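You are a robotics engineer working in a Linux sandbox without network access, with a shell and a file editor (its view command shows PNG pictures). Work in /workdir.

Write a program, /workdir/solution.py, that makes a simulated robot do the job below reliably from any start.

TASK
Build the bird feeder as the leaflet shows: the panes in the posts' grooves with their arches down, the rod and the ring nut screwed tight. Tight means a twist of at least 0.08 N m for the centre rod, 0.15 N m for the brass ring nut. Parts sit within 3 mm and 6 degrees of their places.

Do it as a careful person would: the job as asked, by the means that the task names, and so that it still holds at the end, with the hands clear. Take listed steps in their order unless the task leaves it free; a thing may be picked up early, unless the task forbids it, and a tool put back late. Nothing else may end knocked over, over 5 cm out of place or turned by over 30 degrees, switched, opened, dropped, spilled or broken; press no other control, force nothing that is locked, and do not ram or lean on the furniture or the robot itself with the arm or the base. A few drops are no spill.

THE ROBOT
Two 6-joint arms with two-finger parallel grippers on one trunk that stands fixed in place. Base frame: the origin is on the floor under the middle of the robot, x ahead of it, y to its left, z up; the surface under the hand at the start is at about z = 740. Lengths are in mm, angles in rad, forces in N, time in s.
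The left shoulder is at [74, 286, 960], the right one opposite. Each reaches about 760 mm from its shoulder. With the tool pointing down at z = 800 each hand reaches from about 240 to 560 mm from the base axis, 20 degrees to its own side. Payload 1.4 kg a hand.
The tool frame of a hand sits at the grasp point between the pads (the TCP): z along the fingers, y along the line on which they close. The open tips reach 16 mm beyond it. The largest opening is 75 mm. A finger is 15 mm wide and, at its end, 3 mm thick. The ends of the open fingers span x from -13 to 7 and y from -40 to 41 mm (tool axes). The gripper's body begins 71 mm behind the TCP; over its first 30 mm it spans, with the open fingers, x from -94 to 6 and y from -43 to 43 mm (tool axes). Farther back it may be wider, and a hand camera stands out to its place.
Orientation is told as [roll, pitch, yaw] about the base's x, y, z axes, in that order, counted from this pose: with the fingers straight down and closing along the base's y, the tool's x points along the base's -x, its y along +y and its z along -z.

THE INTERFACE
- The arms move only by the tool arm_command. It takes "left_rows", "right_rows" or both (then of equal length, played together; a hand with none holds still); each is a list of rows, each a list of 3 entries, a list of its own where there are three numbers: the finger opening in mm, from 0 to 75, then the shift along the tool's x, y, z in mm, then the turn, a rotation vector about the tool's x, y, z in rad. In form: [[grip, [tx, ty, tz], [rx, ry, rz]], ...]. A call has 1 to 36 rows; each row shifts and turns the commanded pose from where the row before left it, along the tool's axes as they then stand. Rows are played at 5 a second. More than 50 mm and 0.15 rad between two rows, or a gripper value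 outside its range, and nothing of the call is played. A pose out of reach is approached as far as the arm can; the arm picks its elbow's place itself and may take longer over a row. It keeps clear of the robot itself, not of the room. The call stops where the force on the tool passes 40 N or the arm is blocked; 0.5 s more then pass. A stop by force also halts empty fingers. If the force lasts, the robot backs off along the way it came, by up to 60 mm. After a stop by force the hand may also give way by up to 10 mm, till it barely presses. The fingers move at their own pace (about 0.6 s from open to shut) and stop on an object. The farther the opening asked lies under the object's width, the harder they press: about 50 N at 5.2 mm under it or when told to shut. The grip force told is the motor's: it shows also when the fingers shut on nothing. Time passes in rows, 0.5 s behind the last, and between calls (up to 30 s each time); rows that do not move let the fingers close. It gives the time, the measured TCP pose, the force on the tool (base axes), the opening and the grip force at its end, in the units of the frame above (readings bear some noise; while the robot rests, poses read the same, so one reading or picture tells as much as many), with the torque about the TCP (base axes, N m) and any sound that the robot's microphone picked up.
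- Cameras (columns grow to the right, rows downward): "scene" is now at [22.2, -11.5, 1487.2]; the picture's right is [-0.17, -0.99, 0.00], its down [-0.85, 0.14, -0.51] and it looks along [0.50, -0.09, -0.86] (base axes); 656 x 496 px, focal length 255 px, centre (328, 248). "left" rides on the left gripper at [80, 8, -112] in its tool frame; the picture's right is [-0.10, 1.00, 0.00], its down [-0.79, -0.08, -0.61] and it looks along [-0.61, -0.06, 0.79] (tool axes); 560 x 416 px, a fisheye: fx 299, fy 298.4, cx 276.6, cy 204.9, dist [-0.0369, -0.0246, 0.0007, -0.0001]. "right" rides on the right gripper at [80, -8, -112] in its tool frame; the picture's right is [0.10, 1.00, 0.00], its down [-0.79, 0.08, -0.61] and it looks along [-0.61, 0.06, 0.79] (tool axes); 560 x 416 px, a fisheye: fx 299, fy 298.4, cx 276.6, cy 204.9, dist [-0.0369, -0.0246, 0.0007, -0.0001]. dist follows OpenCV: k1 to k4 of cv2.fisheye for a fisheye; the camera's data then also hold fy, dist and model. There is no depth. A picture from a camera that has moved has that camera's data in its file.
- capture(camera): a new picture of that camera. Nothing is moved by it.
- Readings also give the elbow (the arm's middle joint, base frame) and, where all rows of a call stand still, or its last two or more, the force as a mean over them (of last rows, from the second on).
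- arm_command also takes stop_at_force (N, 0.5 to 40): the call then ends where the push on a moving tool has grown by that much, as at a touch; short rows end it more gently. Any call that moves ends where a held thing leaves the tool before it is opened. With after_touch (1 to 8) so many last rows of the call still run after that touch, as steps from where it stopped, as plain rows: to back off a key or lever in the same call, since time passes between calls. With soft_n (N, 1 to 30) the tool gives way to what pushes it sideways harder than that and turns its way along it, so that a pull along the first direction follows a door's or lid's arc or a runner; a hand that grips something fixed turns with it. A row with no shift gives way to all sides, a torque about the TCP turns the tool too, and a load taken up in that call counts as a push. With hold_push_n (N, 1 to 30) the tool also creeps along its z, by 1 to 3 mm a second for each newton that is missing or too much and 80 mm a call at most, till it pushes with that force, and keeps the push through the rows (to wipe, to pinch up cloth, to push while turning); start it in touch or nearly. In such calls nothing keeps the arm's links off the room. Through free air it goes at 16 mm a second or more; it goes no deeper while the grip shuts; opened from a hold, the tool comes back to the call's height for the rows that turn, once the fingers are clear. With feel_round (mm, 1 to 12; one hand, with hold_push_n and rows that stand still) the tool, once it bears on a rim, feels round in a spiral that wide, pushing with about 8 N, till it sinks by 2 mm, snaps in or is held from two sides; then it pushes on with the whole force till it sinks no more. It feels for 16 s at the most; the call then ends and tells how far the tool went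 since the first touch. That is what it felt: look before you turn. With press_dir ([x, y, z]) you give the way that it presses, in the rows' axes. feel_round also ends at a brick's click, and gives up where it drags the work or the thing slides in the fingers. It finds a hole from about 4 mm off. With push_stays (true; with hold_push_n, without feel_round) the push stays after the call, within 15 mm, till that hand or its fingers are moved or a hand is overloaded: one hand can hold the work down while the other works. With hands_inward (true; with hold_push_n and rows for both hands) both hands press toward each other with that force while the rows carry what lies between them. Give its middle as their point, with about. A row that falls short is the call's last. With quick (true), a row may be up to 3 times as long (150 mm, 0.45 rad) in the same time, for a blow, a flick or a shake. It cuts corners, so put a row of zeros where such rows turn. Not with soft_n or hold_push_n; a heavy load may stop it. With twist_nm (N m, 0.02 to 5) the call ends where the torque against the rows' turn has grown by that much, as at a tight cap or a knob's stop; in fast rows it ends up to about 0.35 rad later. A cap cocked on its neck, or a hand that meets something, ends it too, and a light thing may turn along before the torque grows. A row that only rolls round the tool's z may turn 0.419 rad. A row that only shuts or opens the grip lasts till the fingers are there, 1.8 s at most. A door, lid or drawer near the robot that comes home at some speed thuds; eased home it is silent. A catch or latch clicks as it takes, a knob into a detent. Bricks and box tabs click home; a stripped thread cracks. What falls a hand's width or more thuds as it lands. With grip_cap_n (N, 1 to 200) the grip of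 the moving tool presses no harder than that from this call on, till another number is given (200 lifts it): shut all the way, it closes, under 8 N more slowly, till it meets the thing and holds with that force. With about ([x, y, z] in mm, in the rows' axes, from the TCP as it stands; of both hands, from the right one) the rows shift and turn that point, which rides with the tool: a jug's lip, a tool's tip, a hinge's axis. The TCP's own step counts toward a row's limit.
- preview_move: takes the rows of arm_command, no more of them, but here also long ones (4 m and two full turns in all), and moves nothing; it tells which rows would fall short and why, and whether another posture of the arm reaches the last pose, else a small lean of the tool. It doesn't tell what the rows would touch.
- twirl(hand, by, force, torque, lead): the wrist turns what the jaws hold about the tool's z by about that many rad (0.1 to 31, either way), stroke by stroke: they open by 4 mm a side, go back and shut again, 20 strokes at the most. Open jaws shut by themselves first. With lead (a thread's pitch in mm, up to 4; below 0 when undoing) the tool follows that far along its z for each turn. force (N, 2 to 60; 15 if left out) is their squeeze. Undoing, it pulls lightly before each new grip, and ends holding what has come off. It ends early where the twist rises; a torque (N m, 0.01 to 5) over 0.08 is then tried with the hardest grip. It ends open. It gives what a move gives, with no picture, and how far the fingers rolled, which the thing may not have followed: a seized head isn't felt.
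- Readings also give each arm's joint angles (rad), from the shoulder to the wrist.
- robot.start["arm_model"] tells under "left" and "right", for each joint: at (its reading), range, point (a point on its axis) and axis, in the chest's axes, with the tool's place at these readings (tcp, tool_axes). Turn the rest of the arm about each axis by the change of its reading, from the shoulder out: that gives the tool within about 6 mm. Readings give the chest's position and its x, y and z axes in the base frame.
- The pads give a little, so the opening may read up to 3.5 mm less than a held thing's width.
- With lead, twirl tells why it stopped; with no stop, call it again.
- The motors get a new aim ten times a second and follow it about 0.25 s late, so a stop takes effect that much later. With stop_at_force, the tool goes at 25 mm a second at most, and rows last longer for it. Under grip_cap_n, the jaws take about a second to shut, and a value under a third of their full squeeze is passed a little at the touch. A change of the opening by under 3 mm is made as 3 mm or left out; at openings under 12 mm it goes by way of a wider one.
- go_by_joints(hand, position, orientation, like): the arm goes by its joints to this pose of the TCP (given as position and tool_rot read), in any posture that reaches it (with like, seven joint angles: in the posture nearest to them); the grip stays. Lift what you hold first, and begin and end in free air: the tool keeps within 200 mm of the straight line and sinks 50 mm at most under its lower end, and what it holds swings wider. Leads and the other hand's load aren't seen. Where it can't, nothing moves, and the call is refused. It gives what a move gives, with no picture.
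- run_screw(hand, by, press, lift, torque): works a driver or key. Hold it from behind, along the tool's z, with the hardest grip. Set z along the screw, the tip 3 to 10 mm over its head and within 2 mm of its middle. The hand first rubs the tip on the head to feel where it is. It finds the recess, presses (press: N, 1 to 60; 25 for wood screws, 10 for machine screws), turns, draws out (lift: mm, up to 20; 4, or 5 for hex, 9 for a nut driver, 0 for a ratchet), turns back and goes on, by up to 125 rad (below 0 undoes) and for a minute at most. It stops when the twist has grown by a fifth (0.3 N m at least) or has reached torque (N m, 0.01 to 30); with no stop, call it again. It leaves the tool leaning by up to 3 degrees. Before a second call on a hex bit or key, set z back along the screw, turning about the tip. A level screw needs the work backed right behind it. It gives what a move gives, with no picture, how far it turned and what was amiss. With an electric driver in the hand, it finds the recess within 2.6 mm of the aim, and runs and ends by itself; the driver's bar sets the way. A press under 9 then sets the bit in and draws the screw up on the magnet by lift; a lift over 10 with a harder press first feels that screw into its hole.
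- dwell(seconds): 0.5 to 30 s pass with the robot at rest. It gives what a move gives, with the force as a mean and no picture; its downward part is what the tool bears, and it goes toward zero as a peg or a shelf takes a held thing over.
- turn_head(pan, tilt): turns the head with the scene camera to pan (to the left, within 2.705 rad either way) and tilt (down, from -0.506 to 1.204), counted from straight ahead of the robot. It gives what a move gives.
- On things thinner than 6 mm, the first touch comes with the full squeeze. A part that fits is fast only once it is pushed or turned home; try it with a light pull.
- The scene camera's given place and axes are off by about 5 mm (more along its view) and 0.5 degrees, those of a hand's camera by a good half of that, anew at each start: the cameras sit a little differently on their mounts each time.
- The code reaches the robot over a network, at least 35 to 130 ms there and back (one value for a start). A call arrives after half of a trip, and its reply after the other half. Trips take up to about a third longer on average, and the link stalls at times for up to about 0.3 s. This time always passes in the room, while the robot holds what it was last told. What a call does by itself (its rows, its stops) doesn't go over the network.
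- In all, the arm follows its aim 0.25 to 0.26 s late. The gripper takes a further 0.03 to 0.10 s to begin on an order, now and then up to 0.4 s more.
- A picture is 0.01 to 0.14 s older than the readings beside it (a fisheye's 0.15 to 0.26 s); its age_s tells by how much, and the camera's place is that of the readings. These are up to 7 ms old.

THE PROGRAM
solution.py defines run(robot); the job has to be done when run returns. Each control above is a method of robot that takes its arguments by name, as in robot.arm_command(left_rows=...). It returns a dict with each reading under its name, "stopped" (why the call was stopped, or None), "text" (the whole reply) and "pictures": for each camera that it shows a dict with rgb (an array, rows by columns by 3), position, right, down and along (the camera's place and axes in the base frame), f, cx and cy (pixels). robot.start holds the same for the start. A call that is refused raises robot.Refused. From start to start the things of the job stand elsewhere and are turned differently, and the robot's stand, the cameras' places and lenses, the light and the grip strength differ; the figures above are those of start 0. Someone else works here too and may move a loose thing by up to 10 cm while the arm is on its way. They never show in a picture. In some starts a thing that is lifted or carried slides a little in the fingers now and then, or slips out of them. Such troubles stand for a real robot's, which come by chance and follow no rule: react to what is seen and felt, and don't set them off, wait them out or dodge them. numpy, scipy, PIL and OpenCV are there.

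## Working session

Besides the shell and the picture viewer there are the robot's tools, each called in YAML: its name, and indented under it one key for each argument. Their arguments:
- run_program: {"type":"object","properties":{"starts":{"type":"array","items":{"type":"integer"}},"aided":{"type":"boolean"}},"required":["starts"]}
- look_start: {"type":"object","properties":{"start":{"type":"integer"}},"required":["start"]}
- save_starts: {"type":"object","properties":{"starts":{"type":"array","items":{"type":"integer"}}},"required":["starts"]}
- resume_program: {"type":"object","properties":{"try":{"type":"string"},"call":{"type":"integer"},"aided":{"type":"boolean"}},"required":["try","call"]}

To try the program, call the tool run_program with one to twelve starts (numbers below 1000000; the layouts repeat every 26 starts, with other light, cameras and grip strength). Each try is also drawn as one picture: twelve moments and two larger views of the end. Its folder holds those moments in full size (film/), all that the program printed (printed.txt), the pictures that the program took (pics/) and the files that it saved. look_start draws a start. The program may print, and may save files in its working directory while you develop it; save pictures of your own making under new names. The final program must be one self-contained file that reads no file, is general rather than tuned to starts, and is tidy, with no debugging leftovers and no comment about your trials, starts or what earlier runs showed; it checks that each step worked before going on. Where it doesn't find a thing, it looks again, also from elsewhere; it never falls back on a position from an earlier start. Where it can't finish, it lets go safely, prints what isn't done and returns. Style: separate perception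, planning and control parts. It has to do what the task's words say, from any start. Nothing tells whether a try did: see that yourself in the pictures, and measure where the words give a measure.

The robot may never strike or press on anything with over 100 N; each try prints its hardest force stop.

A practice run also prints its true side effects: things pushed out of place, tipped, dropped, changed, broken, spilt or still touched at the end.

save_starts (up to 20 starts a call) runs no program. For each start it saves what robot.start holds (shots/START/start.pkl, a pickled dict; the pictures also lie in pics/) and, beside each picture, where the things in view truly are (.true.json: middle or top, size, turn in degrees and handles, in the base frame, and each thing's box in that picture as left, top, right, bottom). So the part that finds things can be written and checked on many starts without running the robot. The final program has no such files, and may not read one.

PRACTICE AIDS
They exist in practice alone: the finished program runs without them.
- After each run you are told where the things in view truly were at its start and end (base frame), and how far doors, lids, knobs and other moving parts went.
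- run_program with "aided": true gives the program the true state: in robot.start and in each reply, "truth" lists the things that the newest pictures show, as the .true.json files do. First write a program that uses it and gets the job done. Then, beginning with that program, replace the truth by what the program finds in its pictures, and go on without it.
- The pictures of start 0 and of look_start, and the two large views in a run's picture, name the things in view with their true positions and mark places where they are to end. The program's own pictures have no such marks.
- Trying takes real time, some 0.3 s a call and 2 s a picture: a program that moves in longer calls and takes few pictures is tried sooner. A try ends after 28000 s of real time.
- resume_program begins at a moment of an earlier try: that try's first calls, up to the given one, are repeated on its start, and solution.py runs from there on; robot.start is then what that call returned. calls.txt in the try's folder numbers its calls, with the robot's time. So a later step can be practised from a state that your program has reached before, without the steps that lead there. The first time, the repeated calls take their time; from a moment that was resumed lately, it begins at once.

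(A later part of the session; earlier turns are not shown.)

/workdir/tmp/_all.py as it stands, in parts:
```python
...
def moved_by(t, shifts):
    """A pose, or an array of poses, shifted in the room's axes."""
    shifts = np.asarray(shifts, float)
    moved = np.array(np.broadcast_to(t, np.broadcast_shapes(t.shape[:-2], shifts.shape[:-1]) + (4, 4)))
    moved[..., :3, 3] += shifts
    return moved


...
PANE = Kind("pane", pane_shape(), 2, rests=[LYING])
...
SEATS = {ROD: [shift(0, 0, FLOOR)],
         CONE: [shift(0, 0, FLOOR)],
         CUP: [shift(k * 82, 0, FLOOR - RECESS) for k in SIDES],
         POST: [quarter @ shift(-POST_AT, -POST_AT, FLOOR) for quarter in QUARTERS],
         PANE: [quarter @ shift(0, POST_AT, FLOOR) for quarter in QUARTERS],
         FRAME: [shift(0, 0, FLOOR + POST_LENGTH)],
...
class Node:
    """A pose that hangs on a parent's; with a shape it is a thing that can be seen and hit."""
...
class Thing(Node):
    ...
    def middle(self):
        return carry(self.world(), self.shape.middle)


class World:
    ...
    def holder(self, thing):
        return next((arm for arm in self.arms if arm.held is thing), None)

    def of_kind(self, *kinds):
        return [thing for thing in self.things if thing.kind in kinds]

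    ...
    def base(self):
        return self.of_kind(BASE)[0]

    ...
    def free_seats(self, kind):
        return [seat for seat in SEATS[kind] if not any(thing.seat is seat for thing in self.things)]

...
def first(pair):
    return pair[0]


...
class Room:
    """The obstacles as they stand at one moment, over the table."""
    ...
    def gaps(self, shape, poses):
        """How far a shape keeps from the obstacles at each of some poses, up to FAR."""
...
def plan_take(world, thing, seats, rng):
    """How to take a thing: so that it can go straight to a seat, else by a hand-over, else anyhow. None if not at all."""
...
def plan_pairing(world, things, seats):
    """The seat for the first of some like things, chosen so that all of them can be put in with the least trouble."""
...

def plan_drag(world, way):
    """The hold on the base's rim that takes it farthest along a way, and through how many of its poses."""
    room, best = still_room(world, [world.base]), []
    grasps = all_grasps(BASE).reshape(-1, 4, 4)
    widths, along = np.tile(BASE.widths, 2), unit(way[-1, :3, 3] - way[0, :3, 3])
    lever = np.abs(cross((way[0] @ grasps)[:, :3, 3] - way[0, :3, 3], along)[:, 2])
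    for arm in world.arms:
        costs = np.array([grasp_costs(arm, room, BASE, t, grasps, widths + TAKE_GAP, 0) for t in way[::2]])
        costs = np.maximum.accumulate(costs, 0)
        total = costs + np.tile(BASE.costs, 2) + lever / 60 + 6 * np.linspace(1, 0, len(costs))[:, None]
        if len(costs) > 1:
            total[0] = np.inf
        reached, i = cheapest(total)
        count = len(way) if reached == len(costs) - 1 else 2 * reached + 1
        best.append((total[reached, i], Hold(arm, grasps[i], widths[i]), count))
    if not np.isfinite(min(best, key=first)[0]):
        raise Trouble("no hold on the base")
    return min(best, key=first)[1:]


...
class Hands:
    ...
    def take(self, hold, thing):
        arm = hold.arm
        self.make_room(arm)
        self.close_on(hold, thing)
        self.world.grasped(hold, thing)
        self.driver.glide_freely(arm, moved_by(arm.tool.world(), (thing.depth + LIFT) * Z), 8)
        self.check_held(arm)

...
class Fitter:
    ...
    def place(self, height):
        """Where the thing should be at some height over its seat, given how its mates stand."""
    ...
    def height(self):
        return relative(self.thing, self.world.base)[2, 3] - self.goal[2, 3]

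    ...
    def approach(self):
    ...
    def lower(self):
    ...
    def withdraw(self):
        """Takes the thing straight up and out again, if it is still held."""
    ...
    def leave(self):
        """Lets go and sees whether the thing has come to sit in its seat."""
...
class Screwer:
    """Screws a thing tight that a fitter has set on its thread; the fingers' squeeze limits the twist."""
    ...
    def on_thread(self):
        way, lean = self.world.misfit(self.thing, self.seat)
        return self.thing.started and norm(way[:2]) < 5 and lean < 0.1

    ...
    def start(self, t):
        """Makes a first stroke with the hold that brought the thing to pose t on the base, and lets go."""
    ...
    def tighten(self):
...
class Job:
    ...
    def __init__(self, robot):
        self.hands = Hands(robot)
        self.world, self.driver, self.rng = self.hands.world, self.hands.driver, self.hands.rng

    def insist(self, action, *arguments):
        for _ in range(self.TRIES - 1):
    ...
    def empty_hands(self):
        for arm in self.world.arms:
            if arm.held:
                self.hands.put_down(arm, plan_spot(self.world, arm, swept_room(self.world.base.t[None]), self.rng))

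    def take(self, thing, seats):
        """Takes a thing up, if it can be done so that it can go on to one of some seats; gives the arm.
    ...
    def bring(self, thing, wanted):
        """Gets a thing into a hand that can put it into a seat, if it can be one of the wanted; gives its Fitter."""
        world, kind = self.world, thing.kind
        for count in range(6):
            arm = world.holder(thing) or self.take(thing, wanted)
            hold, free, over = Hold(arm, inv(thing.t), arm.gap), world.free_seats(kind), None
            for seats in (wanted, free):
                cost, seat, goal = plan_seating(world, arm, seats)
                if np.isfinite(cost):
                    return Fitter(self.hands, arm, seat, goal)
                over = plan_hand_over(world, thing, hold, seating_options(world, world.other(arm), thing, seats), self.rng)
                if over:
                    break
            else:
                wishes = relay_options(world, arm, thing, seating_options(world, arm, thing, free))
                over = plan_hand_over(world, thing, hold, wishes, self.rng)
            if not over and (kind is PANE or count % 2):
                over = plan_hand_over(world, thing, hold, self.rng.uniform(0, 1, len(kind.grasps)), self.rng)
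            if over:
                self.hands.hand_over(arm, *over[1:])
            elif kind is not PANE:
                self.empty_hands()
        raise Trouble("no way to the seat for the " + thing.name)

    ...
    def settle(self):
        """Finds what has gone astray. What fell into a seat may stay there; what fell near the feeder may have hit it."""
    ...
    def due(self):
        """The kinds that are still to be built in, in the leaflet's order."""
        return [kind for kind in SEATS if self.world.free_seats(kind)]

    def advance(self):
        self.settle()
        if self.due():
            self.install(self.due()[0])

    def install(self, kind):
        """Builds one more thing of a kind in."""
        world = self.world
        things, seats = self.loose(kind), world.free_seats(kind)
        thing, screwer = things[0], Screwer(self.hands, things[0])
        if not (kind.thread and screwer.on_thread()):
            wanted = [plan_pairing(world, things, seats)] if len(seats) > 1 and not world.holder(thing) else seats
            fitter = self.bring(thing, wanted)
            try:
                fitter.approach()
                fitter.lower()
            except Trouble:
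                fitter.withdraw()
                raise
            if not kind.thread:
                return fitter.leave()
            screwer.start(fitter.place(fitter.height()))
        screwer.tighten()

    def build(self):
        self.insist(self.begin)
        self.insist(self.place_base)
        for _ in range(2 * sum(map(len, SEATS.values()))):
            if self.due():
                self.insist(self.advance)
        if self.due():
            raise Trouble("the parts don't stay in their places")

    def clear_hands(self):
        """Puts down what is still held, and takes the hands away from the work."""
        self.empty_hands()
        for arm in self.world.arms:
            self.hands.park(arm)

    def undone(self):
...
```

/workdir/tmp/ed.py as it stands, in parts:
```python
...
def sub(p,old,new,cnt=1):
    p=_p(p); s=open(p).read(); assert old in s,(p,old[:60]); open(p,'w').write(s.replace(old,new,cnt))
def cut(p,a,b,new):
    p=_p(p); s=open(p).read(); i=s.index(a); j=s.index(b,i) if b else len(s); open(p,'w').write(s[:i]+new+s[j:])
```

```bash
cd /workdir; cat tmp/x7.py tmp/x9.py; cat tmp/ev.sh
```

```text
def script(job,resumed):
    Job.TRIES=4
    if not resumed: return job.build()
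    while job.due(): job.insist(job.advance)
# whole job with injected drops
DROP={'left':None,'done':set(),'rng':None,'p':{}}
_take=Hands.take
def take(self,hold,thing):
    _take(self,hold,thing); rng=DROP['rng']; DROP['left']=None
    if id(thing) not in DROP['done'] and rng.random()<DROP['p'].get(thing.name,.3) and thing.kind in DROP['job'].due()[:1]:
        DROP['left']=int(rng.integers(3,22) if rng.random()<.75 else rng.integers(22,70))
    if thing.kind in DROP['job'].due()[:1]: DROP['done'].add(id(thing))
Hands.take=take
_play=Driver.play
def play(self,arm,postures,**o):
    if not arm.held or DROP['left'] is None or o: return _play(self,arm,postures,**o)
    k=DROP['left']
    if len(postures)<=k: DROP['left']-=len(postures); return _play(self,arm,postures,**o)
    DROP['left']=None; th=arm.held; rows=self._rows(arm,postures[:k+3])[:36]
    for _,r in rows[max(len(rows)-3,0):]: r[0]=min(arm.gap+14,75)
    self.reply=self.robot.arm_command(**{arm.name+'_rows':[r for _,r in rows]}); self.world.read(self.reply); self.aims[arm]=arm.q.copy(); self.grips[arm]=rows[-1][1][0]
    if arm.held: self.world.lose(th)
    log('DROP',th.name,th.middle().round()); raise Trouble('injected drop')
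Driver.play=play
def script(job,resumed):
    Job.TRIES=5; DROP['job']=job
    if not resumed: job.insist(job.begin)
    DROP['rng']=np.random.default_rng(int(job.world.base.t[0,3]*1000)%100000); DROP['p']={'rod':.15,'cone':.2,'cup':.25}
    if not resumed: job.insist(job.place_base)
    while job.due(): job.insist(job.advance)
#!/bin/bash
# ev.sh RUN FROM TO: events only
awk -v a=$2 -v b=$3 '$1+0>=a && $1+0<=b' /workdir/runs/$1/dev.txt | grep "DROP\|LIKELY\| take \|grip (0\|TROUBLE\|hand_over\|rake \|CHECK\|review\|put_down\| find \|approach$\|search" | grep -v File | sed -E 's/^ *([0-9]+) +[0-9.]+ +/\1 /; s/ +/ /g; s/\[ /[/g; s/\.( |\])/\1/g; s/ F .*//; s/hand_over ([a-z]+) \[[^]]*\]/hand_over \1/; s/grip \(0,[0-9.]+\)/shut/' | cut -c1-110
```

```bash
cd /workdir; cat tmp/dev.py tmp/rec.py; for r in runs/025_* runs/026_*; do echo "== $r: $(grep -c . $r/printed.txt) $(grep -i -E 'lost its load|left the tool|leaves' $r/printed.txt | wc -l)"; done
```

```text
# ---- development tail: logging, overlays, checkpoints
import traceback,json,sys
LOG=open('dev.txt','w'); DEPTH=[0]; REC=[None]
def log(*a):
    r=REC[0]; print(f'{r.n:4d} {r.t:6.1f}',' '*DEPTH[0],*a,file=LOG,flush=True)
def short(x):
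    if isinstance(x,(Arm,Thing,Kind)): return x.name
    if isinstance(x,Hold): return f'{x.arm.name}{x.grasp[:3,3].round()}z{x.grasp[:3,2].round(2)}'
    if isinstance(x,np.ndarray): return str(x[:3,3].round(1)) if x.shape==(4,4) else str(x.round(2)) if x.size<=6 else f'<{len(x)}>'
    if isinstance(x,(float,np.floating)): return f'{x:.2f}'
    if isinstance(x,(tuple,list)): return '('+','.join(map(short,x))+')'
    if isinstance(x,(int,str,bool,np.bool_,type(None))): return str(x)
    return '.'
def traced(cls,name,after=None):
    f=getattr(cls,name)
    def g(self,*a,**k):
        log(name,*map(short,a)); DEPTH[0]+=1
        try: r=f(self,*a,**k)
        except Trouble as e:
            if not getattr(e,'told',0): log('TROUBLE',e); e.told=1
            raise
        finally: DEPTH[0]-=1
        if after: after(self,r,*a)
        return r
    setattr(cls,name,g)
os.makedirs('dv',exist_ok=True)
def flush_view():
    if not CUR: return
    im,n=CUR.pop(); cv2.imwrite(f'dv/{n:04d}.jpg',im,[cv2.IMWRITE_JPEG_QUALITY,88])
CUR=[]
_look=Driver.look
def look(self,name):
    flush_view(); v=_look(self,name); im=cv2.resize(v.rgb.astype(np.uint8)[:,:,::-1],None,fx=1.5,fy=1.5,interpolation=cv2.INTER_CUBIC); CUR.append((im,REC[0].n)); return v
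Driver.look=look
_try=World.try_fit
def try_fit(self,view,thing,extra=0.,start=None):
    r=_try(self,view,thing,extra,start)
    if REC[0].n and not QUIET:
        old=thing.t; d=r.result[3]; thing.t=old@step(d); tr=Trace(view,thing,self.blinds()); tr.search(2)
        if r.count>(40 if thing.kind.shape.colour=='wood' else 0):
            log(f' fit{"+" if np.ndim(extra) else ""} {thing.name} {"S" if view.node is self.head_camera else "L" if view.node is self.left.camera else "R"} n{r.count} sh{r.share:.2f}/{r.fair:.2f} su{r.surprise:.0f} d{d[:3].round(1)}{(d[3:]*1000).round()}')
        if CUR:
            for u,o in zip(tr.pixels,(np.abs(tr.misfit())<1)&(tr.strength>0)): cv2.circle(CUR[0][0],tuple(np.rint(((u+.5)*1.5-.5)*16).astype(int)),12,((0,255,0) if r.share>.45 else (0,255,255)) if o else (0,0,255),-1,cv2.LINE_AA,4)
        thing.t=old
    return r
World.try_fit=try_fit
QUIET=[]; _rival=World.rival
def rival(self,view,thing,poses):
    QUIET.append(1)
    try: r=_rival(self,view,thing,poses)
    finally: QUIET.pop()
    if r[0]>5: log(' rival',thing.name,round(r[0]),offset(thing.t,r[1]).round(2))
    return r
World.rival=rival
def globs():
    g={}
    for k,v in globals().items():
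        if isinstance(v,Kind): g[id(v)]=(k,); g[id(v.shape)]=(k,'shape')
    for k,v in SEATS.items():
        for i,s in enumerate(v): g[id(s)]=(g[id(k)][0],i)
    return g
def save(job,tag):
    g=globs(); g[id(job.driver.robot)]=('robot',)
    class P(pickle.Pickler):
        def persistent_id(s,o):
            if isinstance(o,type) and o.__module__==Job.__module__: return ('cls',o.__name__)
            return g.get(id(o))
    r=job.driver.reply; job.driver.reply=None
    with open(f'cp{REC[0].n:04d}.pkl','wb') as f: P(f).dump(job)
    job.driver.reply=r; log('CHECKPOINT',tag)
_insist=Job.insist
def insist(self,action,*a):
    n=sum(t.seat is not None for t in self.world.things); k=self.due()[:1] if action.__name__=='advance' else a
    _insist(self,action,*a); save(self,k[0].name if k else 'step')
Job.insist=insist
def upgrade(job):
    W=job.world; W.__dict__.setdefault('refuted',[]); W.plate.shape=plate_shape()
    for a in W.arms: a.__dict__.setdefault('pinch',a.gap)
    for t in W.things: t.__dict__.setdefault("astray",False); t.__dict__.setdefault("started",False)
    W.__dict__.setdefault('knocks',[]); job.hands.__dict__.setdefault('misses',collections.Counter())
    return job
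def restore(path,robot):
    class U(pickle.Unpickler):
        def persistent_load(s,k):
            if k[0]=='robot': return robot
            if k[0]=='cls': return globals()[k[1]]
            o=globals()[k[0]]
            return o if len(k)==1 else o.shape if k[1]=='shape' else SEATS[o][k[1]]
    return U(open(path,'rb')).load()
def st(arm,d): return f'{arm.name} tcp{arm.tool.world()[:3,3].round(1)} gap{arm.gap:.1f}'
def err(s): h=s.height(); e=s.error(h); return f'h {h:.1f} err{e[:2].round(2)}{(e[3:]*1000).round()} bias{s.bias[:3].round(1)}'
for n in 'search find track_down inspect close_on take hand_over rake put_down drag let_go'.split(): traced(Hands,n)
for n in 'approach align probe stir descend run_in_grooves sound leave'.split(): traced(Fitter,n,lambda s,r,*a: log(' ->',short(r),err(s)))
for n in 'start tighten'.split(): traced(Screwer,n)
_stroke=Screwer.stroke
def stroke(self,hold,postures):
    r=_stroke(self,hold,postures); log('stroke',len(postures),'twist',round(r,3),'base yaw',round(yaw_of(self.world.base.t),3),'z',round(self.thing.t[2,3]-self.seat[2,3],1)); return r
Screwer.stroke=stroke
for n in 'begin place_base bring install review'.split(): traced(Job,n)
_glide=Driver.glide
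def glide(self,arm,goal,*a,**k):
    _glide(self,arm,goal,*a,**k); t=arm.tool.world(); log(' glide off',(t[:3,3]-goal[:3,3]).round(1),(rotvec(t[:3,:3]@goal[:3,:3].T)*1000).round())
Driver.glide=glide
_grip=Driver.grip
def grip(self,arm,*a,**k):
    M=self.reply and self.reply[arm.name+'_moment']; w=arm.tool.world(); _grip(self,arm,*a,**k); log(' grip',short(a),st(arm,self),'F',self.reply[arm.name+'_grip_force'],'M',M and M[2],self.reply[arm.name+'_moment'][2],'spring',round(-rotvec(arm.tool.world()[:3,:3]@w[:3,:3].T)[2]*10,2))
Driver.grip=grip
_likely=likely_poses
def likely_poses(world,shots,thing,rng):
    tr=_likely(world,shots,thing,rng); m,sh,t=tr[0]; r=REC[0]
    lead=m-max([o for o,_,e in tr if np.greater(thing.kind.apart(t,e),(6,.3)).any()],default=0)
    log(' LIKELY',thing.name,len(shots),'shots share %.2f merit %.0f lead %.0f'%(sh,m,lead),carry(t,thing.shape.middle).round(),t[2,:3].round(2))
    ims=[]
    for s in shots:
        im=s.view.rgb[...,::-1].astype(np.uint8); im=cv2.resize(im,None,fx=1.4,fy=1.4,interpolation=cv2.INTER_CUBIC)
        d=Node(t,None,thing.shape); x=Trace(s.view,d,s.blinds+[d]); x.search(2)
        for u,o in zip(x.pixels,x.hits()): cv2.circle(im,tuple(np.rint(((u+.5)*1.4-.5)*16).astype(int)),12,(0,255,0) if o else (0,0,255),-1,cv2.LINE_AA,4)
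        c=(np.clip(np.rint(s.view.project(carry(t,thing.shape.middle))-130).astype(int),0,s.view.size-260)*1.4).astype(int)
        ims.append(im[c[1]:c[1]+363,c[0]:c[0]+363][::-1,::-1])
    ims+=[ims[0]*0]*(-len(ims)%4); cv2.imwrite(f'dv/lost{r.n:04d}.jpg',np.vstack([np.hstack(ims[i:i+4]) for i in range(0,len(ims),4)]))
    return tr
def start_job(robot):
    REC[0]=robot=Recorder(robot)
    if robot.start.get('time',0)>0 or 'arm_model' not in robot.start:
        path,n=open('/workdir/tmp/resume.txt').read().split(); robot.n=int(n)
        return upgrade(restore(f'/workdir/runs/{path}/cp{int(n):04d}.pkl',robot)),True
    return Job(robot),False
def run(robot):
    job,resumed=start_job(robot)
    try: script(job,resumed)
    except Exception:
        s=traceback.format_exc(); log(s); print(s.strip().splitlines()[-1],job.undone()[:1])
        try: save(job,'failed')
        except Exception: pass
    try: _insist(job,job.clear_hands)
    except Exception: s=traceback.format_exc(); log(s); print('clear:',s.strip().splitlines()[-1])
    flush_view(); r=REC[0]; print('calls',r.n,'sim',round(r.t),'wait',round(r.wait),'cpu',round(time.process_time()))
# ---- development recorder
import pickle,time,os,zlib
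np.set_printoptions(precision=2,suppress=True,linewidth=200)
class Recorder:
    def __init__(s,robot):
        s.r=robot; s.start=robot.start; s.Refused=robot.Refused; s.f=open('log.pkl','wb'); s.n=0; s.tag=''; s.t=0; s.wait=0
        s.put(('start',{},robot.start,''))
    def put(s,x):
        r=dict(x[2]); r['pictures']={k:{**p,'rgb':cv2.imencode('.png',p['rgb'])[1]} for k,p in r.get('pictures',{}).items()}
        pickle.dump((x[0],x[1],r,x[3]),s.f); s.f.flush()
    def __getattr__(s,name):
        def call(**kw):
            t=time.time(); r=getattr(s.r,name)(**kw); s.wait+=time.time()-t; s.n+=1; s.t=r.get('time',s.t); s.put((name,kw,r,s.tag)); return r
        return call
== runs/025_start1: 6 1
== runs/025_start10: 6 0
== runs/025_start11: 10 0
== runs/025_start12: 5 0
== runs/025_start2: 11 1
== runs/025_start3: 6 0
== runs/025_start4: 9 0
== runs/025_start5: 6 0
== runs/025_start6: 3 0
== runs/025_start7: 9 0
== runs/025_start8: 1 0
== runs/025_start9: 6 0
== runs/026_start13: 2 0
== runs/026_start14: 11 1
== runs/026_start15: 2 0
== runs/026_start16: 1 0
== runs/026_start17: 7 0
== runs/026_start18: 2 0
== runs/026_start19: 4 0
== runs/026_start28: 1 0
== runs/026_start29: 7 1
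== runs/026_start36: 1 0
== runs/026_start37: 13 1
== runs/026_start38: 9 1
```

```bash
cd /workdir; for r in runs/026_*; do echo "== $r"; cut -c1-150 $r/printed.txt | uniq -c; done; cat src/h_lost.py
```

```text
== runs/026_start13
      1 IndexError: index -1 is out of bounds for axis 0 with size 0 ['1 x nut']
      1 calls 821 sim 1589 wait 2210 cpu 134
== runs/026_start14
      1 Trying again: the left arm stopped: stopped in row 9 (left hand): the held thing left the tool; the commanded pose is now the measured one
      1 Trying again: the post wasn't seen in front of the fingers
      3 Trying again: no free place for the post
      1 <run_path>.Trouble: no free place for the post ['1 x post']
      3 Trying again: no free place for the post
      1 clear: <run_path>.Trouble: no free place for the post
      1 calls 339 sim 706 wait 881 cpu 47
== runs/026_start15
      1 Trying again: the perch sticks on its way down
      1 calls 848 sim 1683 wait 2932 cpu 129
== runs/026_start16
      1 calls 889 sim 1874 wait 3161 cpu 135
== runs/026_start17
      1 Trying again: the post sticks on its way down
      1 Trying again: the pane doesn't come onto its line
      1 Trying again: the perch sticks on its way down
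      3 Trying again: the nut wasn't seen in front of the fingers
      1 calls 953 sim 1856 wait 3241 cpu 148
== runs/026_start18
      1 Trying again: the rod sticks on its way down
      1 calls 878 sim 1793 wait 3045 cpu 140
== runs/026_start19
      1 Trying again: the cup wasn't seen in front of the fingers
      2 Trying again: the post wasn't seen in front of the fingers
      1 calls 999 sim 1912 wait 3504 cpu 143
== runs/026_start28
      1 calls 1060 sim 1969 wait 3719 cpu 139
== runs/026_start29
      1 Trying again: the fingers shut to 4 mm on the perch
      1 Trying again: the perch wasn't seen in front of the fingers
      1 Trying again: the left arm stopped: stopped in row 6 (left hand): the held thing left the tool; the commanded pose is now the measured one
      2 Trying again: the roof is out of reach
      1 <run_path>.Trouble: the roof is out of reach ['1 x roof']
      1 calls 769 sim 1530 wait 2111 cpu 151
== runs/026_start36
      1 calls 1128 sim 2219 wait 4078 cpu 152
== runs/026_start37
      1 Trying again: the perch wasn't seen in front of the fingers
      1 Trying again: the pane sticks on its way down
      1 Trying again: the perch sticks on its way down
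      1 Trying again: the right arm stopped: stopped in row 4 (right hand): the held thing left the tool; the commanded pose is now the measured one
      3 Trying again: the fingers shut to 0 mm on the perch
      1 <run_path>.Trouble: the fingers shut to 0 mm on the perch ['1 x perch']
      3 Trying again: no free place for the perch
      1 clear: <run_path>.Trouble: no free place for the perch
      1 calls 756 sim 1554 wait 2186 cpu 150
== runs/026_start38
      1 Trying again: the left arm stopped: stopped in row 11 (left hand): the held thing left the tool; the commanded pose is now the measured one
      2 Trying again: no free place for the perch
      1 <run_path>.Trouble: no free place for the perch ['1 x rod']
      3 Trying again: no free place for the perch
      1 clear: <run_path>.Trouble: no free place for the perch
      1 calls 52 sim 134 wait 148 cpu 25


# ======================================================================================================================
# Perception: finding a thing in any pose, from several views
# ======================================================================================================================

class Shot(Patches):
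    """A view kept as it was taken, with the spots of a thing's colour that nothing known accounts for.

    Shiny things take on other colours; their spots are those that look like neither the table nor wood.
    """

    CELL, FAR, UNSEEN = 2, 10.0, 0.3
    ON_WOOD = {**COLOURS, "red": (-43, -5, 0.33, 9, -9, 9), "copper": (-53, -10, 0.55, 9, -9, 9),
               "brass": (-105, -66, 0.5, 9, -9, 9)}
    BACKGROUND = {"table": (-236, -195, 0.13, 0.39, -9, 9), "wood": (-82, -25, 0.17, 9, -9, 9),
                  "shade": (-270, 90, 0, 0.39, -9, -1.2)}

    def __init__(self, world, view, thing):
        pixels = np.stack(np.meshgrid(*(np.arange(0, n, self.CELL) for n in view.size)), -1)
        super().__init__(world, view, view.on_level(pixels, TABLE))
        colour, x, y = thing.shape.colour, self.points[..., 0], self.points[..., 1]
        others = [other for other in world.things if other is not thing and (other.shape.colour != "wood" or colour == "wood")]
        self.hide([(zone, 0) for zone in world.zones[2:]] + [(each, min(world.unsure(each, view.node), 6)) for each in others])
        self.seen &= (y > world.sides[0] + 8) & (y < world.sides[1] - 8) & (x > 0) & (x < 850)
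        if colour in ("steel", "blue"):
            mask = self.seen & ~np.any([self.mask(name, self.BACKGROUND) for name in self.BACKGROUND], 0)
            mask = cv2.morphologyEx(mask.view(np.uint8), cv2.MORPH_OPEN, disc(1))
        else:
            mask = self.mask(colour, self.ON_WOOD)
        self.spots = pixels[mask > 0].astype(float)
        self.misses = self.CELL * np.minimum(cv2.distanceTransform(1 - mask, cv2.DIST_L2, 3), self.FAR / self.CELL)
        self.misses[~self.seen] *= self.UNSEEN
        self.view = copy.copy(view)
        self.view.node = Node(view.node.world())
        self.blinds = [Node(node.world(), None, node.shape) for node in world.blinds() if node is not thing]

    def miss(self, pixels):
        """How far some places in the picture are from the spots; what is out of sight counts for less."""
        column, row = np.moveaxis(np.clip(pixels + 1, 0, self.view.size - 1).astype(int) // self.CELL, -1, 0)
        return self.misses[row, column]


class Silhouettes:
    """Finds the poses of a kind of thing whose silhouettes best cover the spots of several shots, and nothing else."""

    def __init__(self, shots, kind, rng):
        self.shots, self.kind, self.rng, self.samples, clouds = shots, kind, rng, [], []
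        self.beads, self.spacing = spread_out(kind.shape.beads[:, :3], 80)
        for shot in shots:
            spots = rng.permutation(shot.spots)[:400]
            points = shot.view.on_level(spots[:, None], TABLE + np.arange(2, TIP + 50, 4)[:, None])
            costs = sum(other.miss(other.view.project(points)) for other in shots) + rng.uniform(0, 1, points.shape[:2])
            weights = np.exp(-costs.min(1) / 4) * len(shot.spots) / max(len(spots), 1)
            clouds.append(np.c_[points[np.arange(len(spots)), costs.argmin(1)], weights])
            self.samples.append((spots[self.draw(weights, 50)] if len(spots) else np.zeros((1, 2)), weights.sum()))
        self.cloud = np.vstack(clouds)

    def draw(self, weights, count):
        return self.rng.choice(len(weights), count, p=weights / weights.sum())

    def costs(self, poses):
        points = self.beads @ poses[:, :3, :3].transpose(0, 2, 1) + poses[:, None, :3, 3]
        costs, most = np.maximum(TABLE - points[..., 2].min(1) - 1, 0), max(amount for _, amount in self.samples)
        for shot, (spots, amount) in zip(self.shots, self.samples):
            pixels, spots = shot.view.project(points).astype(np.float32), spots.astype(np.float32)
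            squares = ((pixels ** 2).sum(2, keepdims=True) - 2 * pixels @ spots.T).min(1) + (spots ** 2).sum(1)
            slack = 0.7 * self.spacing * shot.view.focal[0] / np.linalg.norm(points.mean(1) - shot.eye, axis=1)
            bare = np.clip(np.sqrt(np.abs(squares)) - slack[:, None], 0, Shot.FAR).mean(1)
            costs += shot.miss(pixels).mean(1) + bare * amount / (amount + 0.2 * most + 1e-9)
        return costs

    def guesses(self, count):
        """Poses round the clusters of the cloud: a half turned anyhow, the others upright or at rest."""
        shape, points, weights = self.kind.shape, self.cloud[:, :3], self.cloud[:, 3]
        middles = points[self.draw(weights, count)]
        for share in (1.0, 0.5):
            near = (cdist(middles, points) < 1.2 * shape.radius) * weights + 1e-12
            middles += (near @ points / near.sum(1, keepdims=True) - middles) * (self.rng.random((count, 1)) < share)
        poses = self.rng.choice(spins(72), count) @ self.rng.choice(self.kind.stances, count)
        poses[::2, :3, :3] = Rotation.from_quat(self.rng.normal(size=(len(poses[::2]), 4))).as_matrix()
        poses[:, :3, 3] = middles - poses[:, :3, :3] @ self.beads.mean(0)
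        return poses

    def best(self):
        """The best poses that differ, by trying ever smaller changes on ever fewer."""
        if not len(self.cloud):
            return []
        middle, poses = self.beads.mean(0), self.guesses(3000)
        levers = np.sqrt((cross((self.beads - middle)[:, None], np.eye(3)) ** 2).sum(2).mean(0))
        costs = self.costs(poses)
        for count, size in zip(np.geomspace(80, 8, 24).astype(int), np.geomspace(6, 0.6, 24)):
            poses = poses[self.distinct(poses, costs, count, 4 + size)]
            changes = self.rng.normal(0, size, (len(poses), 1000 // count, 6))
            changes *= self.rng.random(changes.shape) < 0.6
            changes[:, 0] = 0
            trials = moved_by(turned_by(poses[:, None], changes[..., 3:] / levers, middle), changes[..., :3])
            costs = self.costs(trials.reshape(-1, 4, 4)).reshape(trials.shape[:2])
            poses, costs = trials[np.arange(len(poses)), costs.argmin(1)], costs.min(1)
        return [poses[i] for i in self.distinct(poses, costs, 4, 3) if costs[i] < costs.min() + 4]

    def distinct(self, poses, costs, count, apart):
        """The cheapest of some poses, without those that fill the same space as a cheaper one."""
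        chosen, filled = [], []
        for i in np.argsort(costs):
            points = carry(poses[i], self.beads)
            if all(cdist(points[:12], other).min(1).max() > apart + 0.5 * self.spacing for other in filled):
                chosen.append(i)
                filled.append(points)
            if len(chosen) == count:
                break
        return chosen


def spread_out(points, count):
    """So many of some points that lie far apart, the farthest first, and how far apart the last ones are."""
    chosen, gaps = [], np.linalg.norm(points - points.mean(0), axis=1)
    while len(chosen) < count and gaps.max() > 0:
        chosen.append(points[gaps.argmax()])
        spacing, gaps = gaps.max(), np.minimum(gaps if len(chosen) > 1 else np.inf, cdist(points, chosen[-1:])[:, 0])
    return np.array(chosen), spacing


def fit_in_shots(shots, shape, t):
    """Fits a shape to the edges in several shots: how much they speak for it, the share of its edges seen, the pose."""
    double = Node(t, None, shape)
    weight = np.diag(vec(3, 3, 3, *[min(5 / shape.radius, 0.2)] * 2, 0.15) ** -2.0)
    for reach in (9, 6, 4, 3, 2):
        traces = [Trace(shot.view, double, shot.blinds + [double]) for shot in shots]
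        for trace in traces:
            trace.search(reach)
        adjust(traces, Belief(double, np.linalg.inv(weight)), max(reach, 1.3), 3)
    hits, count = sum(trace.hits().sum() for trace in traces), sum(len(trace.points) for trace in traces)
    return hits - count / 2 + 50 * sum(trace.fair_share() for trace in traces), hits / (count + 20), double.t


def likely_poses(world, shots, thing, rng):
    """The poses that suit several shots best and in which a thing rests on something: [(merit, share seen, pose)].

    The frame and the washer are the same either way up.
    """
    kind, room = thing.kind, still_room(world, [thing])
    places = [holder.world() @ t for t, holder in niches(world, thing, 300)]

    def trial(start):
        reverse = kind in (FRAME, WASHER) and start[2, 2] < 0
        merit, share, t = fit_in_shots(shots, kind.shape, start @ kind.twins[1] if reverse else start)
        housed = any(np.less(kind.apart(place, t), (12, 0.3)).all() for place in places)
        gap = 0 if housed else room.gaps_over_table(kind.shape, t[None])[0]
        return merit - 5 * outlines.costs(t[None])[0] - 8 * max(abs(gap + 2) - 4, 0) + 3 * t[2, 2], share, t

    outlines = Silhouettes(shots, kind, rng)
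    trials = [trial(start) for t in outlines.best() for start in (t, kind.settled(t))]
    trials += [trial(t) for t in [thing.world()] + places]
    best = max(trials, key=first)
    if best[1] > 0.25:
        trials += [trial(best[2] @ twin) for twin in kind.twins]
    return sorted(trials, key=first, reverse=True)


def take_to_lie(world, thing, t):
    """Takes a thing to be at a pose that was found for it: in a niche, at rest on the table, or lying anyhow."""
    kind, room, level = thing.kind, still_room(world, [thing]), thing.kind.settled(t)
    thing.t, thing.parent, thing.astray = t, None, False
    for place, holder in niches(world, thing, 10):
        if np.less(kind.apart(holder.world() @ place, t), (3, 0.1)).all():
            return put(world, thing, place, holder, 0)
    level = shift(0, 0, TABLE) @ kind.resting(level)
    if np.less(kind.apart(level, t), (4, 0.1)).all():
        world.lay(thing, level, 1.5, 0.02)
    else:
        world.estimate.doubt(thing, (1.5, 1.5, 1.5, 0.02, 0.02, 0.03), True, pose(kind.shape.middle))
    rises = np.arange(0, 45, 4)
    thing.depth = rises[np.argmax(np.minimum(room.gaps(kind.shape, moved_by(thing.t, np.outer(rises, Z))), 3))]


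def recover(world, shots, thing, rng):
    """Takes a thing to be where several shots show it, if they do; gives the lead of that pose over others, or None."""
    trials = likely_poses(world, shots, thing, rng)
    if trials[0][1] < 0.38:
        return None
    merit, _, t = trials[0]
    take_to_lie(world, thing, t)
    return merit - max([other for other, _, each in trials if np.greater(thing.kind.apart(t, each), (6, 0.3)).any()],
                       default=0)
```

```bash
cd /workdir; cat src/i_route.py | sed -n 1,216p; cat tmp/ed.py
```

```text
# ======================================================================================================================
# Planning: clearance, routes and places to look from
# ======================================================================================================================

class Trouble(Exception):
    """Something did not go as planned; the step has to be thought out anew."""


class Room:
    """The obstacles as they stand at one moment, over the table."""

    FAR = 25.0

    def __init__(self, nodes):
        self.nodes = nodes
        self.backs = inv_all(np.array([node.world() for node in nodes]))
        self.lows = np.array([node.shape.low for node in nodes])[:, None]
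        self.highs = np.array([node.shape.high for node in nodes])[:, None]

    def gaps(self, shape, poses):
        """How far a shape keeps from the obstacles at each of some poses, up to FAR."""
        middles = poses[:, :3, :3] @ shape.middle + poses[:, :3, 3]
        local = middles @ self.backs[:, :3, :3].transpose(0, 2, 1) + self.backs[:, None, :3, 3]
        near = np.linalg.norm(local - np.clip(local, self.lows, self.highs), axis=-1) < shape.radius + self.FAR
        least, beads = np.full(len(poses), self.FAR), shape.beads
        for m in np.flatnonzero(near.any(1)):
            rows = np.flatnonzero(near[m] & (least > -3))
            t = self.backs[m] @ poses[rows]
            points = beads[:, :3] @ t[:, :3, :3].transpose(0, 2, 1) + t[:, None, :3, 3]
            reach = self.FAR + beads[:, 3].max()
            row, bead = np.nonzero(((points > self.lows[m] - reach) & (points < self.highs[m] + reach)).all(-1))
            if len(row):
                np.minimum.at(least, rows[row], self.nodes[m].shape.distance(points[row, bead]) - beads[bead, 3])
        return least

    def gaps_over_table(self, shape, poses):
        heights = (poses[:, 2, :3] @ shape.corners.T).min(1) + poses[:, 2, 3] - TABLE
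        return np.minimum(heights - 1, self.gaps(shape, poses))

    def clearance(self, arm, postures, gap, load=None):
        """How far an arm keeps from everything in each posture; load is a held shape and its pose in the tool."""
        frames = arm.frames(postures)
        tool = frames[6]
        hand = hand_parts(arm, tool, gap) + ([(load[0], tool @ load[1])] if load else [])
        limbs = [(arm.joints[i].shape, frames[i]) for i in (1, 2, 3)]
        least = np.min([self.gaps_over_table(shape, poses) for shape, poses in hand + limbs], 0)
        upper_arm, back = Room([Node(pose(), None, arm.joints[1].shape)]), inv_all(frames[1])
        return np.min([least] + [upper_arm.gaps(shape, back @ poses) for shape, poses in hand], 0)


def hand_parts(arm, tools, gap):
    """The shapes of a hand and their poses, for an array of tool poses and one opening or one for each."""
    parts = [(arm.tool.shape, tools), (arm.case.shape, tools)]
    for finger, side in zip(arm.fingers, (1, -1)):
        poses = tools.copy()
        poses[:, :3, 3] += side * np.reshape(gap, (-1, 1)) / 2 * tools[:, :3, 1]
        parts.append((finger.shape, poses))
    return parts


def room_for(world, arm, without=()):
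    """What an arm has to keep clear of."""
    nodes = world.solids() + world.zones
    return Room([n for n in nodes if not n.hangs_on(arm.links[0]) and not any(n is other for other in without)])


def load_of(arm):
    return arm.held and (arm.held.shape, arm.held.t)


def travel(a, b):
    """A measure, in mm, of the way between postures."""
    return np.linalg.norm((a - b) * (380, 380, 380, 300, 300, 280), axis=-1)


def folded(arm, heading):
    """A posture with the hand drawn in, high up and pointing down."""
    return vec(-arm.side * heading, 0.0, 1.55, 1.35, PI / 2, 0.0)


def via_postures(arm, ends, rng):
    """Postures that may lead round obstacles between two others."""
    postures = []
    for q in ends:
        t = arm.forward(q)
        inward = unit((arm.foot - t[:3, 3]) * (1, 1, 0))
        ways = [Z, Z + 0.8 * inward, -t[:3, 2], inward + 0.3 * Z]
        poses = moved_by(t, [way * length for way in ways for length in (35, 90, 170)])
        raised, room = arm.inverse(poses, 2)
        postures += list(raised[room > 0.02]) + [folded(arm, -arm.side * q[0])]
        postures += [q - vec(0, back, 0, 0, 0, 0) for back in (0.2, 0.45)]
    blend = ends[0] + rng.uniform(-0.1, 1.1, (24, 1)) * (ends[1] - ends[0])
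    postures += list(blend + rng.normal((0, -0.35, 0, 0, 0, 0), (0.2, 0.2, 0.3, 0.3, 0.25, 0.4), (24, 6)))
    postures = np.array(postures)
    return postures[arm.room(postures) > 0.02]


def way_out(room, arm, q, gap, load):
    """A short, straight path from a posture to where there is more room, and the clearance along it."""
    t, paths = arm.forward(q), []
    for way in (Z, -t[:3, 2], Z + 0.6 * unit((arm.foot - t[:3, 3]) * (1, 1, 0))):
        postures = np.vstack([q, arm.inverse(moved_by(t, np.outer(np.arange(8, 130, 8), unit(way))), 3)[0]])
        clear, smooth = room.clearance(arm, postures, gap, load), np.r_[True, travel(postures[1:], postures[:-1]) < 60]
        good = smooth & (clear > min(clear[0] - 1.5, 8)) & (arm.room(postures) >= min(arm.room(q), 0.02))
        worth = np.where(np.logical_and.accumulate(good), np.minimum(clear, 19) - 0.15 * np.arange(len(clear)), -np.inf)
        paths.append((worth.max(), postures[:worth.argmax() + 1], clear[:worth.argmax() + 1]))
    return max(paths, key=first)[1:]


def plan_route(room, arm, start, goal, gap, load):
    """A clear route from one posture to another: legs, each a dense path of postures and the clearance along it."""

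    def leg(a, b, margin, ends):
        postures = np.linspace(a, b, int(travel(a, b) / 14) + 2)
        clear = room.clearance(arm, postures, gap, load)
        needed = np.minimum(margin, np.min([at - 1.5 + 0.008 * margin * travel(postures, q) for q, at in ends], 0))
        return (postures, clear) if (clear >= needed).all() else None

    direct = leg(start, goal, 18, zip((start, goal), room.clearance(arm, np.array([start, goal]), gap, load)))
    if direct:
        return [direct]
    out, back = (way_out(room, arm, q, gap, load) for q in (start, goal))
    ends = [(postures[-1], clear[-1]) for postures, clear in (out, back)]
    for seed, margin in enumerate((18, 10, 4, 2)):
        vias = via_postures(arm, [q for q, _ in ends], np.random.default_rng(seed))
        nodes = np.vstack([q for q, _ in ends] + [vias[room.clearance(arm, vias, gap, load) > margin / 2]])
        costs, legs = travel(nodes[:, None], nodes) + 100, {}
        while len(legs) < 60 + 30 * seed:
            total, before = dijkstra(costs, indices=1, return_predecessors=True)
            if total[0] > 1e5:
                break
            chain = [0]
            while chain[-1] != 1:
                chain.append(before[chain[-1]])
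            for a, b in zip(chain, chain[1:]):
                if (a, b) not in legs:
                    legs[a, b] = leg(nodes[a], nodes[b], margin, ends)
                if legs[a, b] is None:
                    costs[a, b] = costs[b, a] = 1e6
                    break
            else:
                route = [out] + [legs[pair] for pair in zip(chain, chain[1:])] + [(back[0][::-1], back[1][::-1])]
                return [each for each in route if len(each[0]) > 1]
    raise Trouble("no clear way for the %s arm" % arm.name)


def paced(arm, postures, top):
    """The postures, a row apart, that run along a dense path from rest to rest, at up to top mm a row."""
    tools = arm.forward(postures, nominal=True)
    turns = np.linalg.norm(np.diff(tools[:, :3, :3], axis=0), axis=(1, 2)) / math.sqrt(2)
    way = np.r_[0, np.cumsum(np.maximum(np.linalg.norm(np.diff(tools[:, :3, 3], axis=0), axis=1), 330 * turns) + 1e-6)]
    s = np.linspace(0, way[-1], 200)
    top = np.interp(s, way, np.broadcast_to(top, way.shape))
    speed = np.sqrt((top[None] ** 2 + 30 * np.abs(s[:, None] - s)).min(1))
    speed = np.minimum(speed, np.sqrt(30 * np.minimum(s, way[-1] - s) + 25))
    time = np.r_[0, np.cumsum(np.diff(s) * 2 / (speed[1:] + speed[:-1]))]
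    at = np.interp(np.linspace(0, time[-1], int(time[-1]) + 2)[1:], time, s)
    return np.stack([np.interp(at, way, column) for column in postures.T], 1)


def straight(arm, a, b):
    """The dense path of postures that takes the tool straight from pose a to pose b."""
    way = offset(a, b)
    count = int(max(norm(way[:3]) / 8, norm(way[3:]) / 0.04)) + 2
    postures, room = arm.inverse([a @ step(way * share) for share in np.linspace(0, 1, count)])
    if room[1:].min() < -0.01:
        raise Trouble("out of the %s arm's reach" % arm.name)
    return postures


def first_clear(order, check, batch=24, most=400):
    """The first of some candidates, given by their indices, that passes a check made in batches; or None."""
    for begin in range(0, min(len(order), most), batch):
        chosen = order[begin:begin + batch]
        passed = check(chosen)
        if passed.any():
            return chosen[passed.argmax()]
    return None


def plan_look(world, arm, point, distance, rng, wish=None, ignoring=(), also=()):
    """A posture from which the hand's camera sees a point, ignoring some things that may hide it.

    wish gives the cost of postures and lines of sight; also lists further nodes to keep clear of.
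    """
    count = 1000
    heading = math.atan2(*(point - arm.foot)[1::-1])
    yaws, leans, rolls = rng.uniform((-1.7, -0.35, -0.7), (1.7, 1.0, 0.7), (count, 3)).T
    turns = Rotation.from_euler("ZYX", np.c_[heading + yaws, -leans, rolls]).as_matrix() @ TOOL_DOWN
    sight = turns @ arm.camera.t[:3, :3] @ unit(vec(0, -0.3, 1))
    distances = distance * (1 + rng.uniform(0, 1, (count, 1)) ** 2)
    eyes = point - sight * distances
    tools = np.tile(pose(), (count, 1, 1))
    tools[:, :3, :3], tools[:, :3, 3] = turns, eyes - turns @ arm.camera.t[:3, 3]
    postures, room = arm.inverse(tools, 2)
    cost = distances[:, 0] / distance + (wish(postures, sight) if wish else travel(postures, arm.q) / 800 + sight[:, 2])
    space = room_for(world, arm)
    blinds = [node for node in space.nodes if node.name != "zone" and not any(node is other for other in ignoring)]
    space = Room(space.nodes + list(also))

    def check(chosen):
        clear = space.clearance(arm, postures[chosen], 75, load_of(arm)) > 20
        for node in blinds:
            back = inv(node.world())
            near = carry(back, point + (eyes[chosen] - point) * 0.1)
            if in_front(node.shape, carry(back, point), carry(back, eyes[chosen])):
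                clear &= [not node.shape.hides(a, b[None])[0] for a, b in zip(near, carry(back, eyes[chosen]))]
        return clear

    order = np.flatnonzero(room > 0.08)
    best = first_clear(order[np.argsort(cost[order])], check)
    if best is None:
        raise Trouble("no place to look from for the %s arm" % arm.name)
    return postures[best]
def _p(p): return '/workdir/'+p if '.' in p else '/workdir/src/'+p+'.py'
def sub(p,old,new,cnt=1):
    p=_p(p); s=open(p).read(); assert old in s,(p,old[:60]); open(p,'w').write(s.replace(old,new,cnt))
def cut(p,a,b,new):
    p=_p(p); s=open(p).read(); i=s.index(a); j=s.index(b,i) if b else len(s); open(p,'w').write(s[:i]+new+s[j:])
```

```bash
cd /workdir/tmp; cat > z4.py <<'EOF'
from ed import *
sub('k_site','''def plan_drag(''','''def litter(world, wanted):
    """The other loose parts that lie on or against the feeder, or over a wanted one: the highest first."""
    feeder = Room([thing for thing in world.things if thing is world.base or thing.seat is not None])
    above = Room([Node(t, None, wanted.shape) for t in moved_by(wanted.world(), np.outer((6, 15, 30), Z))])
    loose = [thing for thing in world.of_kind(*SEATS)
             if thing is not wanted and thing.seat is None and not thing.started and not world.holder(thing)]
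    things = [thing for thing in loose for t in [thing.world()[None]]
              if feeder.gaps(thing.shape, t)[0] < 3 or above.gaps(thing.shape, t)[0] < -1.5]
    return sorted(things, key=lambda thing: -thing.middle()[2])


def plan_drag(''')
cut('p_job','    def advance(self):','    def build(self):','''    def advance(self):
        """Builds the next thing in, or first takes one away that lies in the way."""
        self.settle()
        for kind in self.due()[:1]:
            things = self.loose(kind)
            strewn = litter(self.world, things[0])
            if len(strewn) > 1 or set(strewn) - set(things):
                self.take(next((thing for thing in strewn if plan_take(self.world, thing, [], self.rng)), strewn[0]), [])
                self.empty_hands()
            else:
                self.install(sorted(things, key=lambda thing: thing not in strewn))

    def fit(self, fitter):
        """Lowers a thing into its seat; if that fails time and again, something on the feeder may be amiss."""
        try:
            fitter.approach()
            fitter.lower()
            self.misfits = 0
        except Trouble:
            self.misfits += 1
            if self.misfits % 2 == 0:
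                self.world.knocks.append(self.world.base.middle())
            fitter.withdraw()
            raise

    def install(self, things):
        """Builds the first of some like things in."""
        world, thing, kind = self.world, things[0], things[0].kind
        seats, screwer = world.free_seats(kind), Screwer(self.hands, thing)
        if not (kind.thread and screwer.on_thread()):
            wanted = [plan_pairing(world, things, seats)] if len(seats) > 1 and not world.holder(thing) else seats
            fitter = self.bring(thing, wanted)
            self.fit(fitter)
            if not kind.thread:
                return fitter.leave()
            screwer.start(fitter.place(fitter.height()))
        screwer.tighten()

''')
sub('p_job','''self.hands.driver, self.hands.rng
''','''self.hands.driver, self.hands.rng
        self.misfits = 0
''')
sub('p_job','''            elif kind is not PANE:
                self.empty_hands()''','''            elif kind is not PANE:
                with contextlib.suppress(Trouble):
                    self.empty_hands()''')
sub('tmp/dev.py',"W.__dict__.setdefault('knocks',[]);","W.__dict__.setdefault('knocks',[]); job.__dict__.setdefault('misfits',0);")
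EOF
python3 z4.py; cat lg.sh; ./lg.sh 028_start14 368 378 'fit' | cut -c1-170; ./lg.sh 028_start14 560 573 'fit' | cut -c1-170
```

```text
#!/bin/bash
# lg.sh RUN FROM TO [extra exclude]
awk -v a=$2 -v b=$3 '$1+0>=a && $1+0<=b' /workdir/runs/$1/dev.txt | grep -v "fit \(post rack\|pane rack\|perch block\|rod block\)\|glide off" | grep -v "${4:-XXXX}" | sed -E 's/^ *([0-9]+) +[0-9.]+ +/\1 /; s/ +/ /g; s/\[ /[/g; s/\.( |\])/\1/g' | cut -c1-120
368 -> True h 5.7 err[1.66 -0.74][-8 -15 -1] bias[0.7 -1.2 2 ]
368 descend 0.00
369 -> None h 0.1 err[0.87 -0.47][-8 -13 -1] bias[0.2 -1 2 ]
370 leave
370 let_go right 35.60
371 grip (43.60) right tcp[339.8 157.4 787.3] gap43.5 F 0.0 M -0.01 0.0 spring -0.0
374 -> None h -1.3 err[0.79 0.03][-1 -0 0] bias[0.2 -1 2 ]
374 CHECKPOINT cup
374 install post
374 bring post ([-45 -45 25])
374 take right[0 2 86]z[0 -0 -1] post
376 TROUBLE the right arm stopped: out of reach
376 install post
376 bring post ([-45 -45 25])
376 take right[0 2 86]z[0 -0 -1] post
563 grip (0,200.00) right tcp[411.1 -296.8 844.4] gap1.9 F 53.9 M -0.04 0.03 spring 0.01
565 approach
569 -> None h 120.7 err[-41.05 44.74][143 105 -8] bias[0 0 0]
569 descend 117.50
569 TROUBLE out of the right arm's reach
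570 install pane
570 bring pane ([0 45 25],[-45 0 25],[-0 -45 25],[45 -0 25])
570 hand_over right [0.44 0.45 1.71 0.37 0.49 -1.24] left[-35 0 41]z[0.83 0 0.56]
572 TROUBLE the right arm stopped: out of reach
572 install pane
572 bring pane ([0 45 25],[-45 0 25],[-0 -45 25],[45 -0 25])
572 hand_over right [0.19 0.27 1.74 0.61 0.56 -1.21] left[-35 0 41]z[0.83 0 0.56]
573 close_on left[-35 0 41]z[0.83 0 0.56] pane
```

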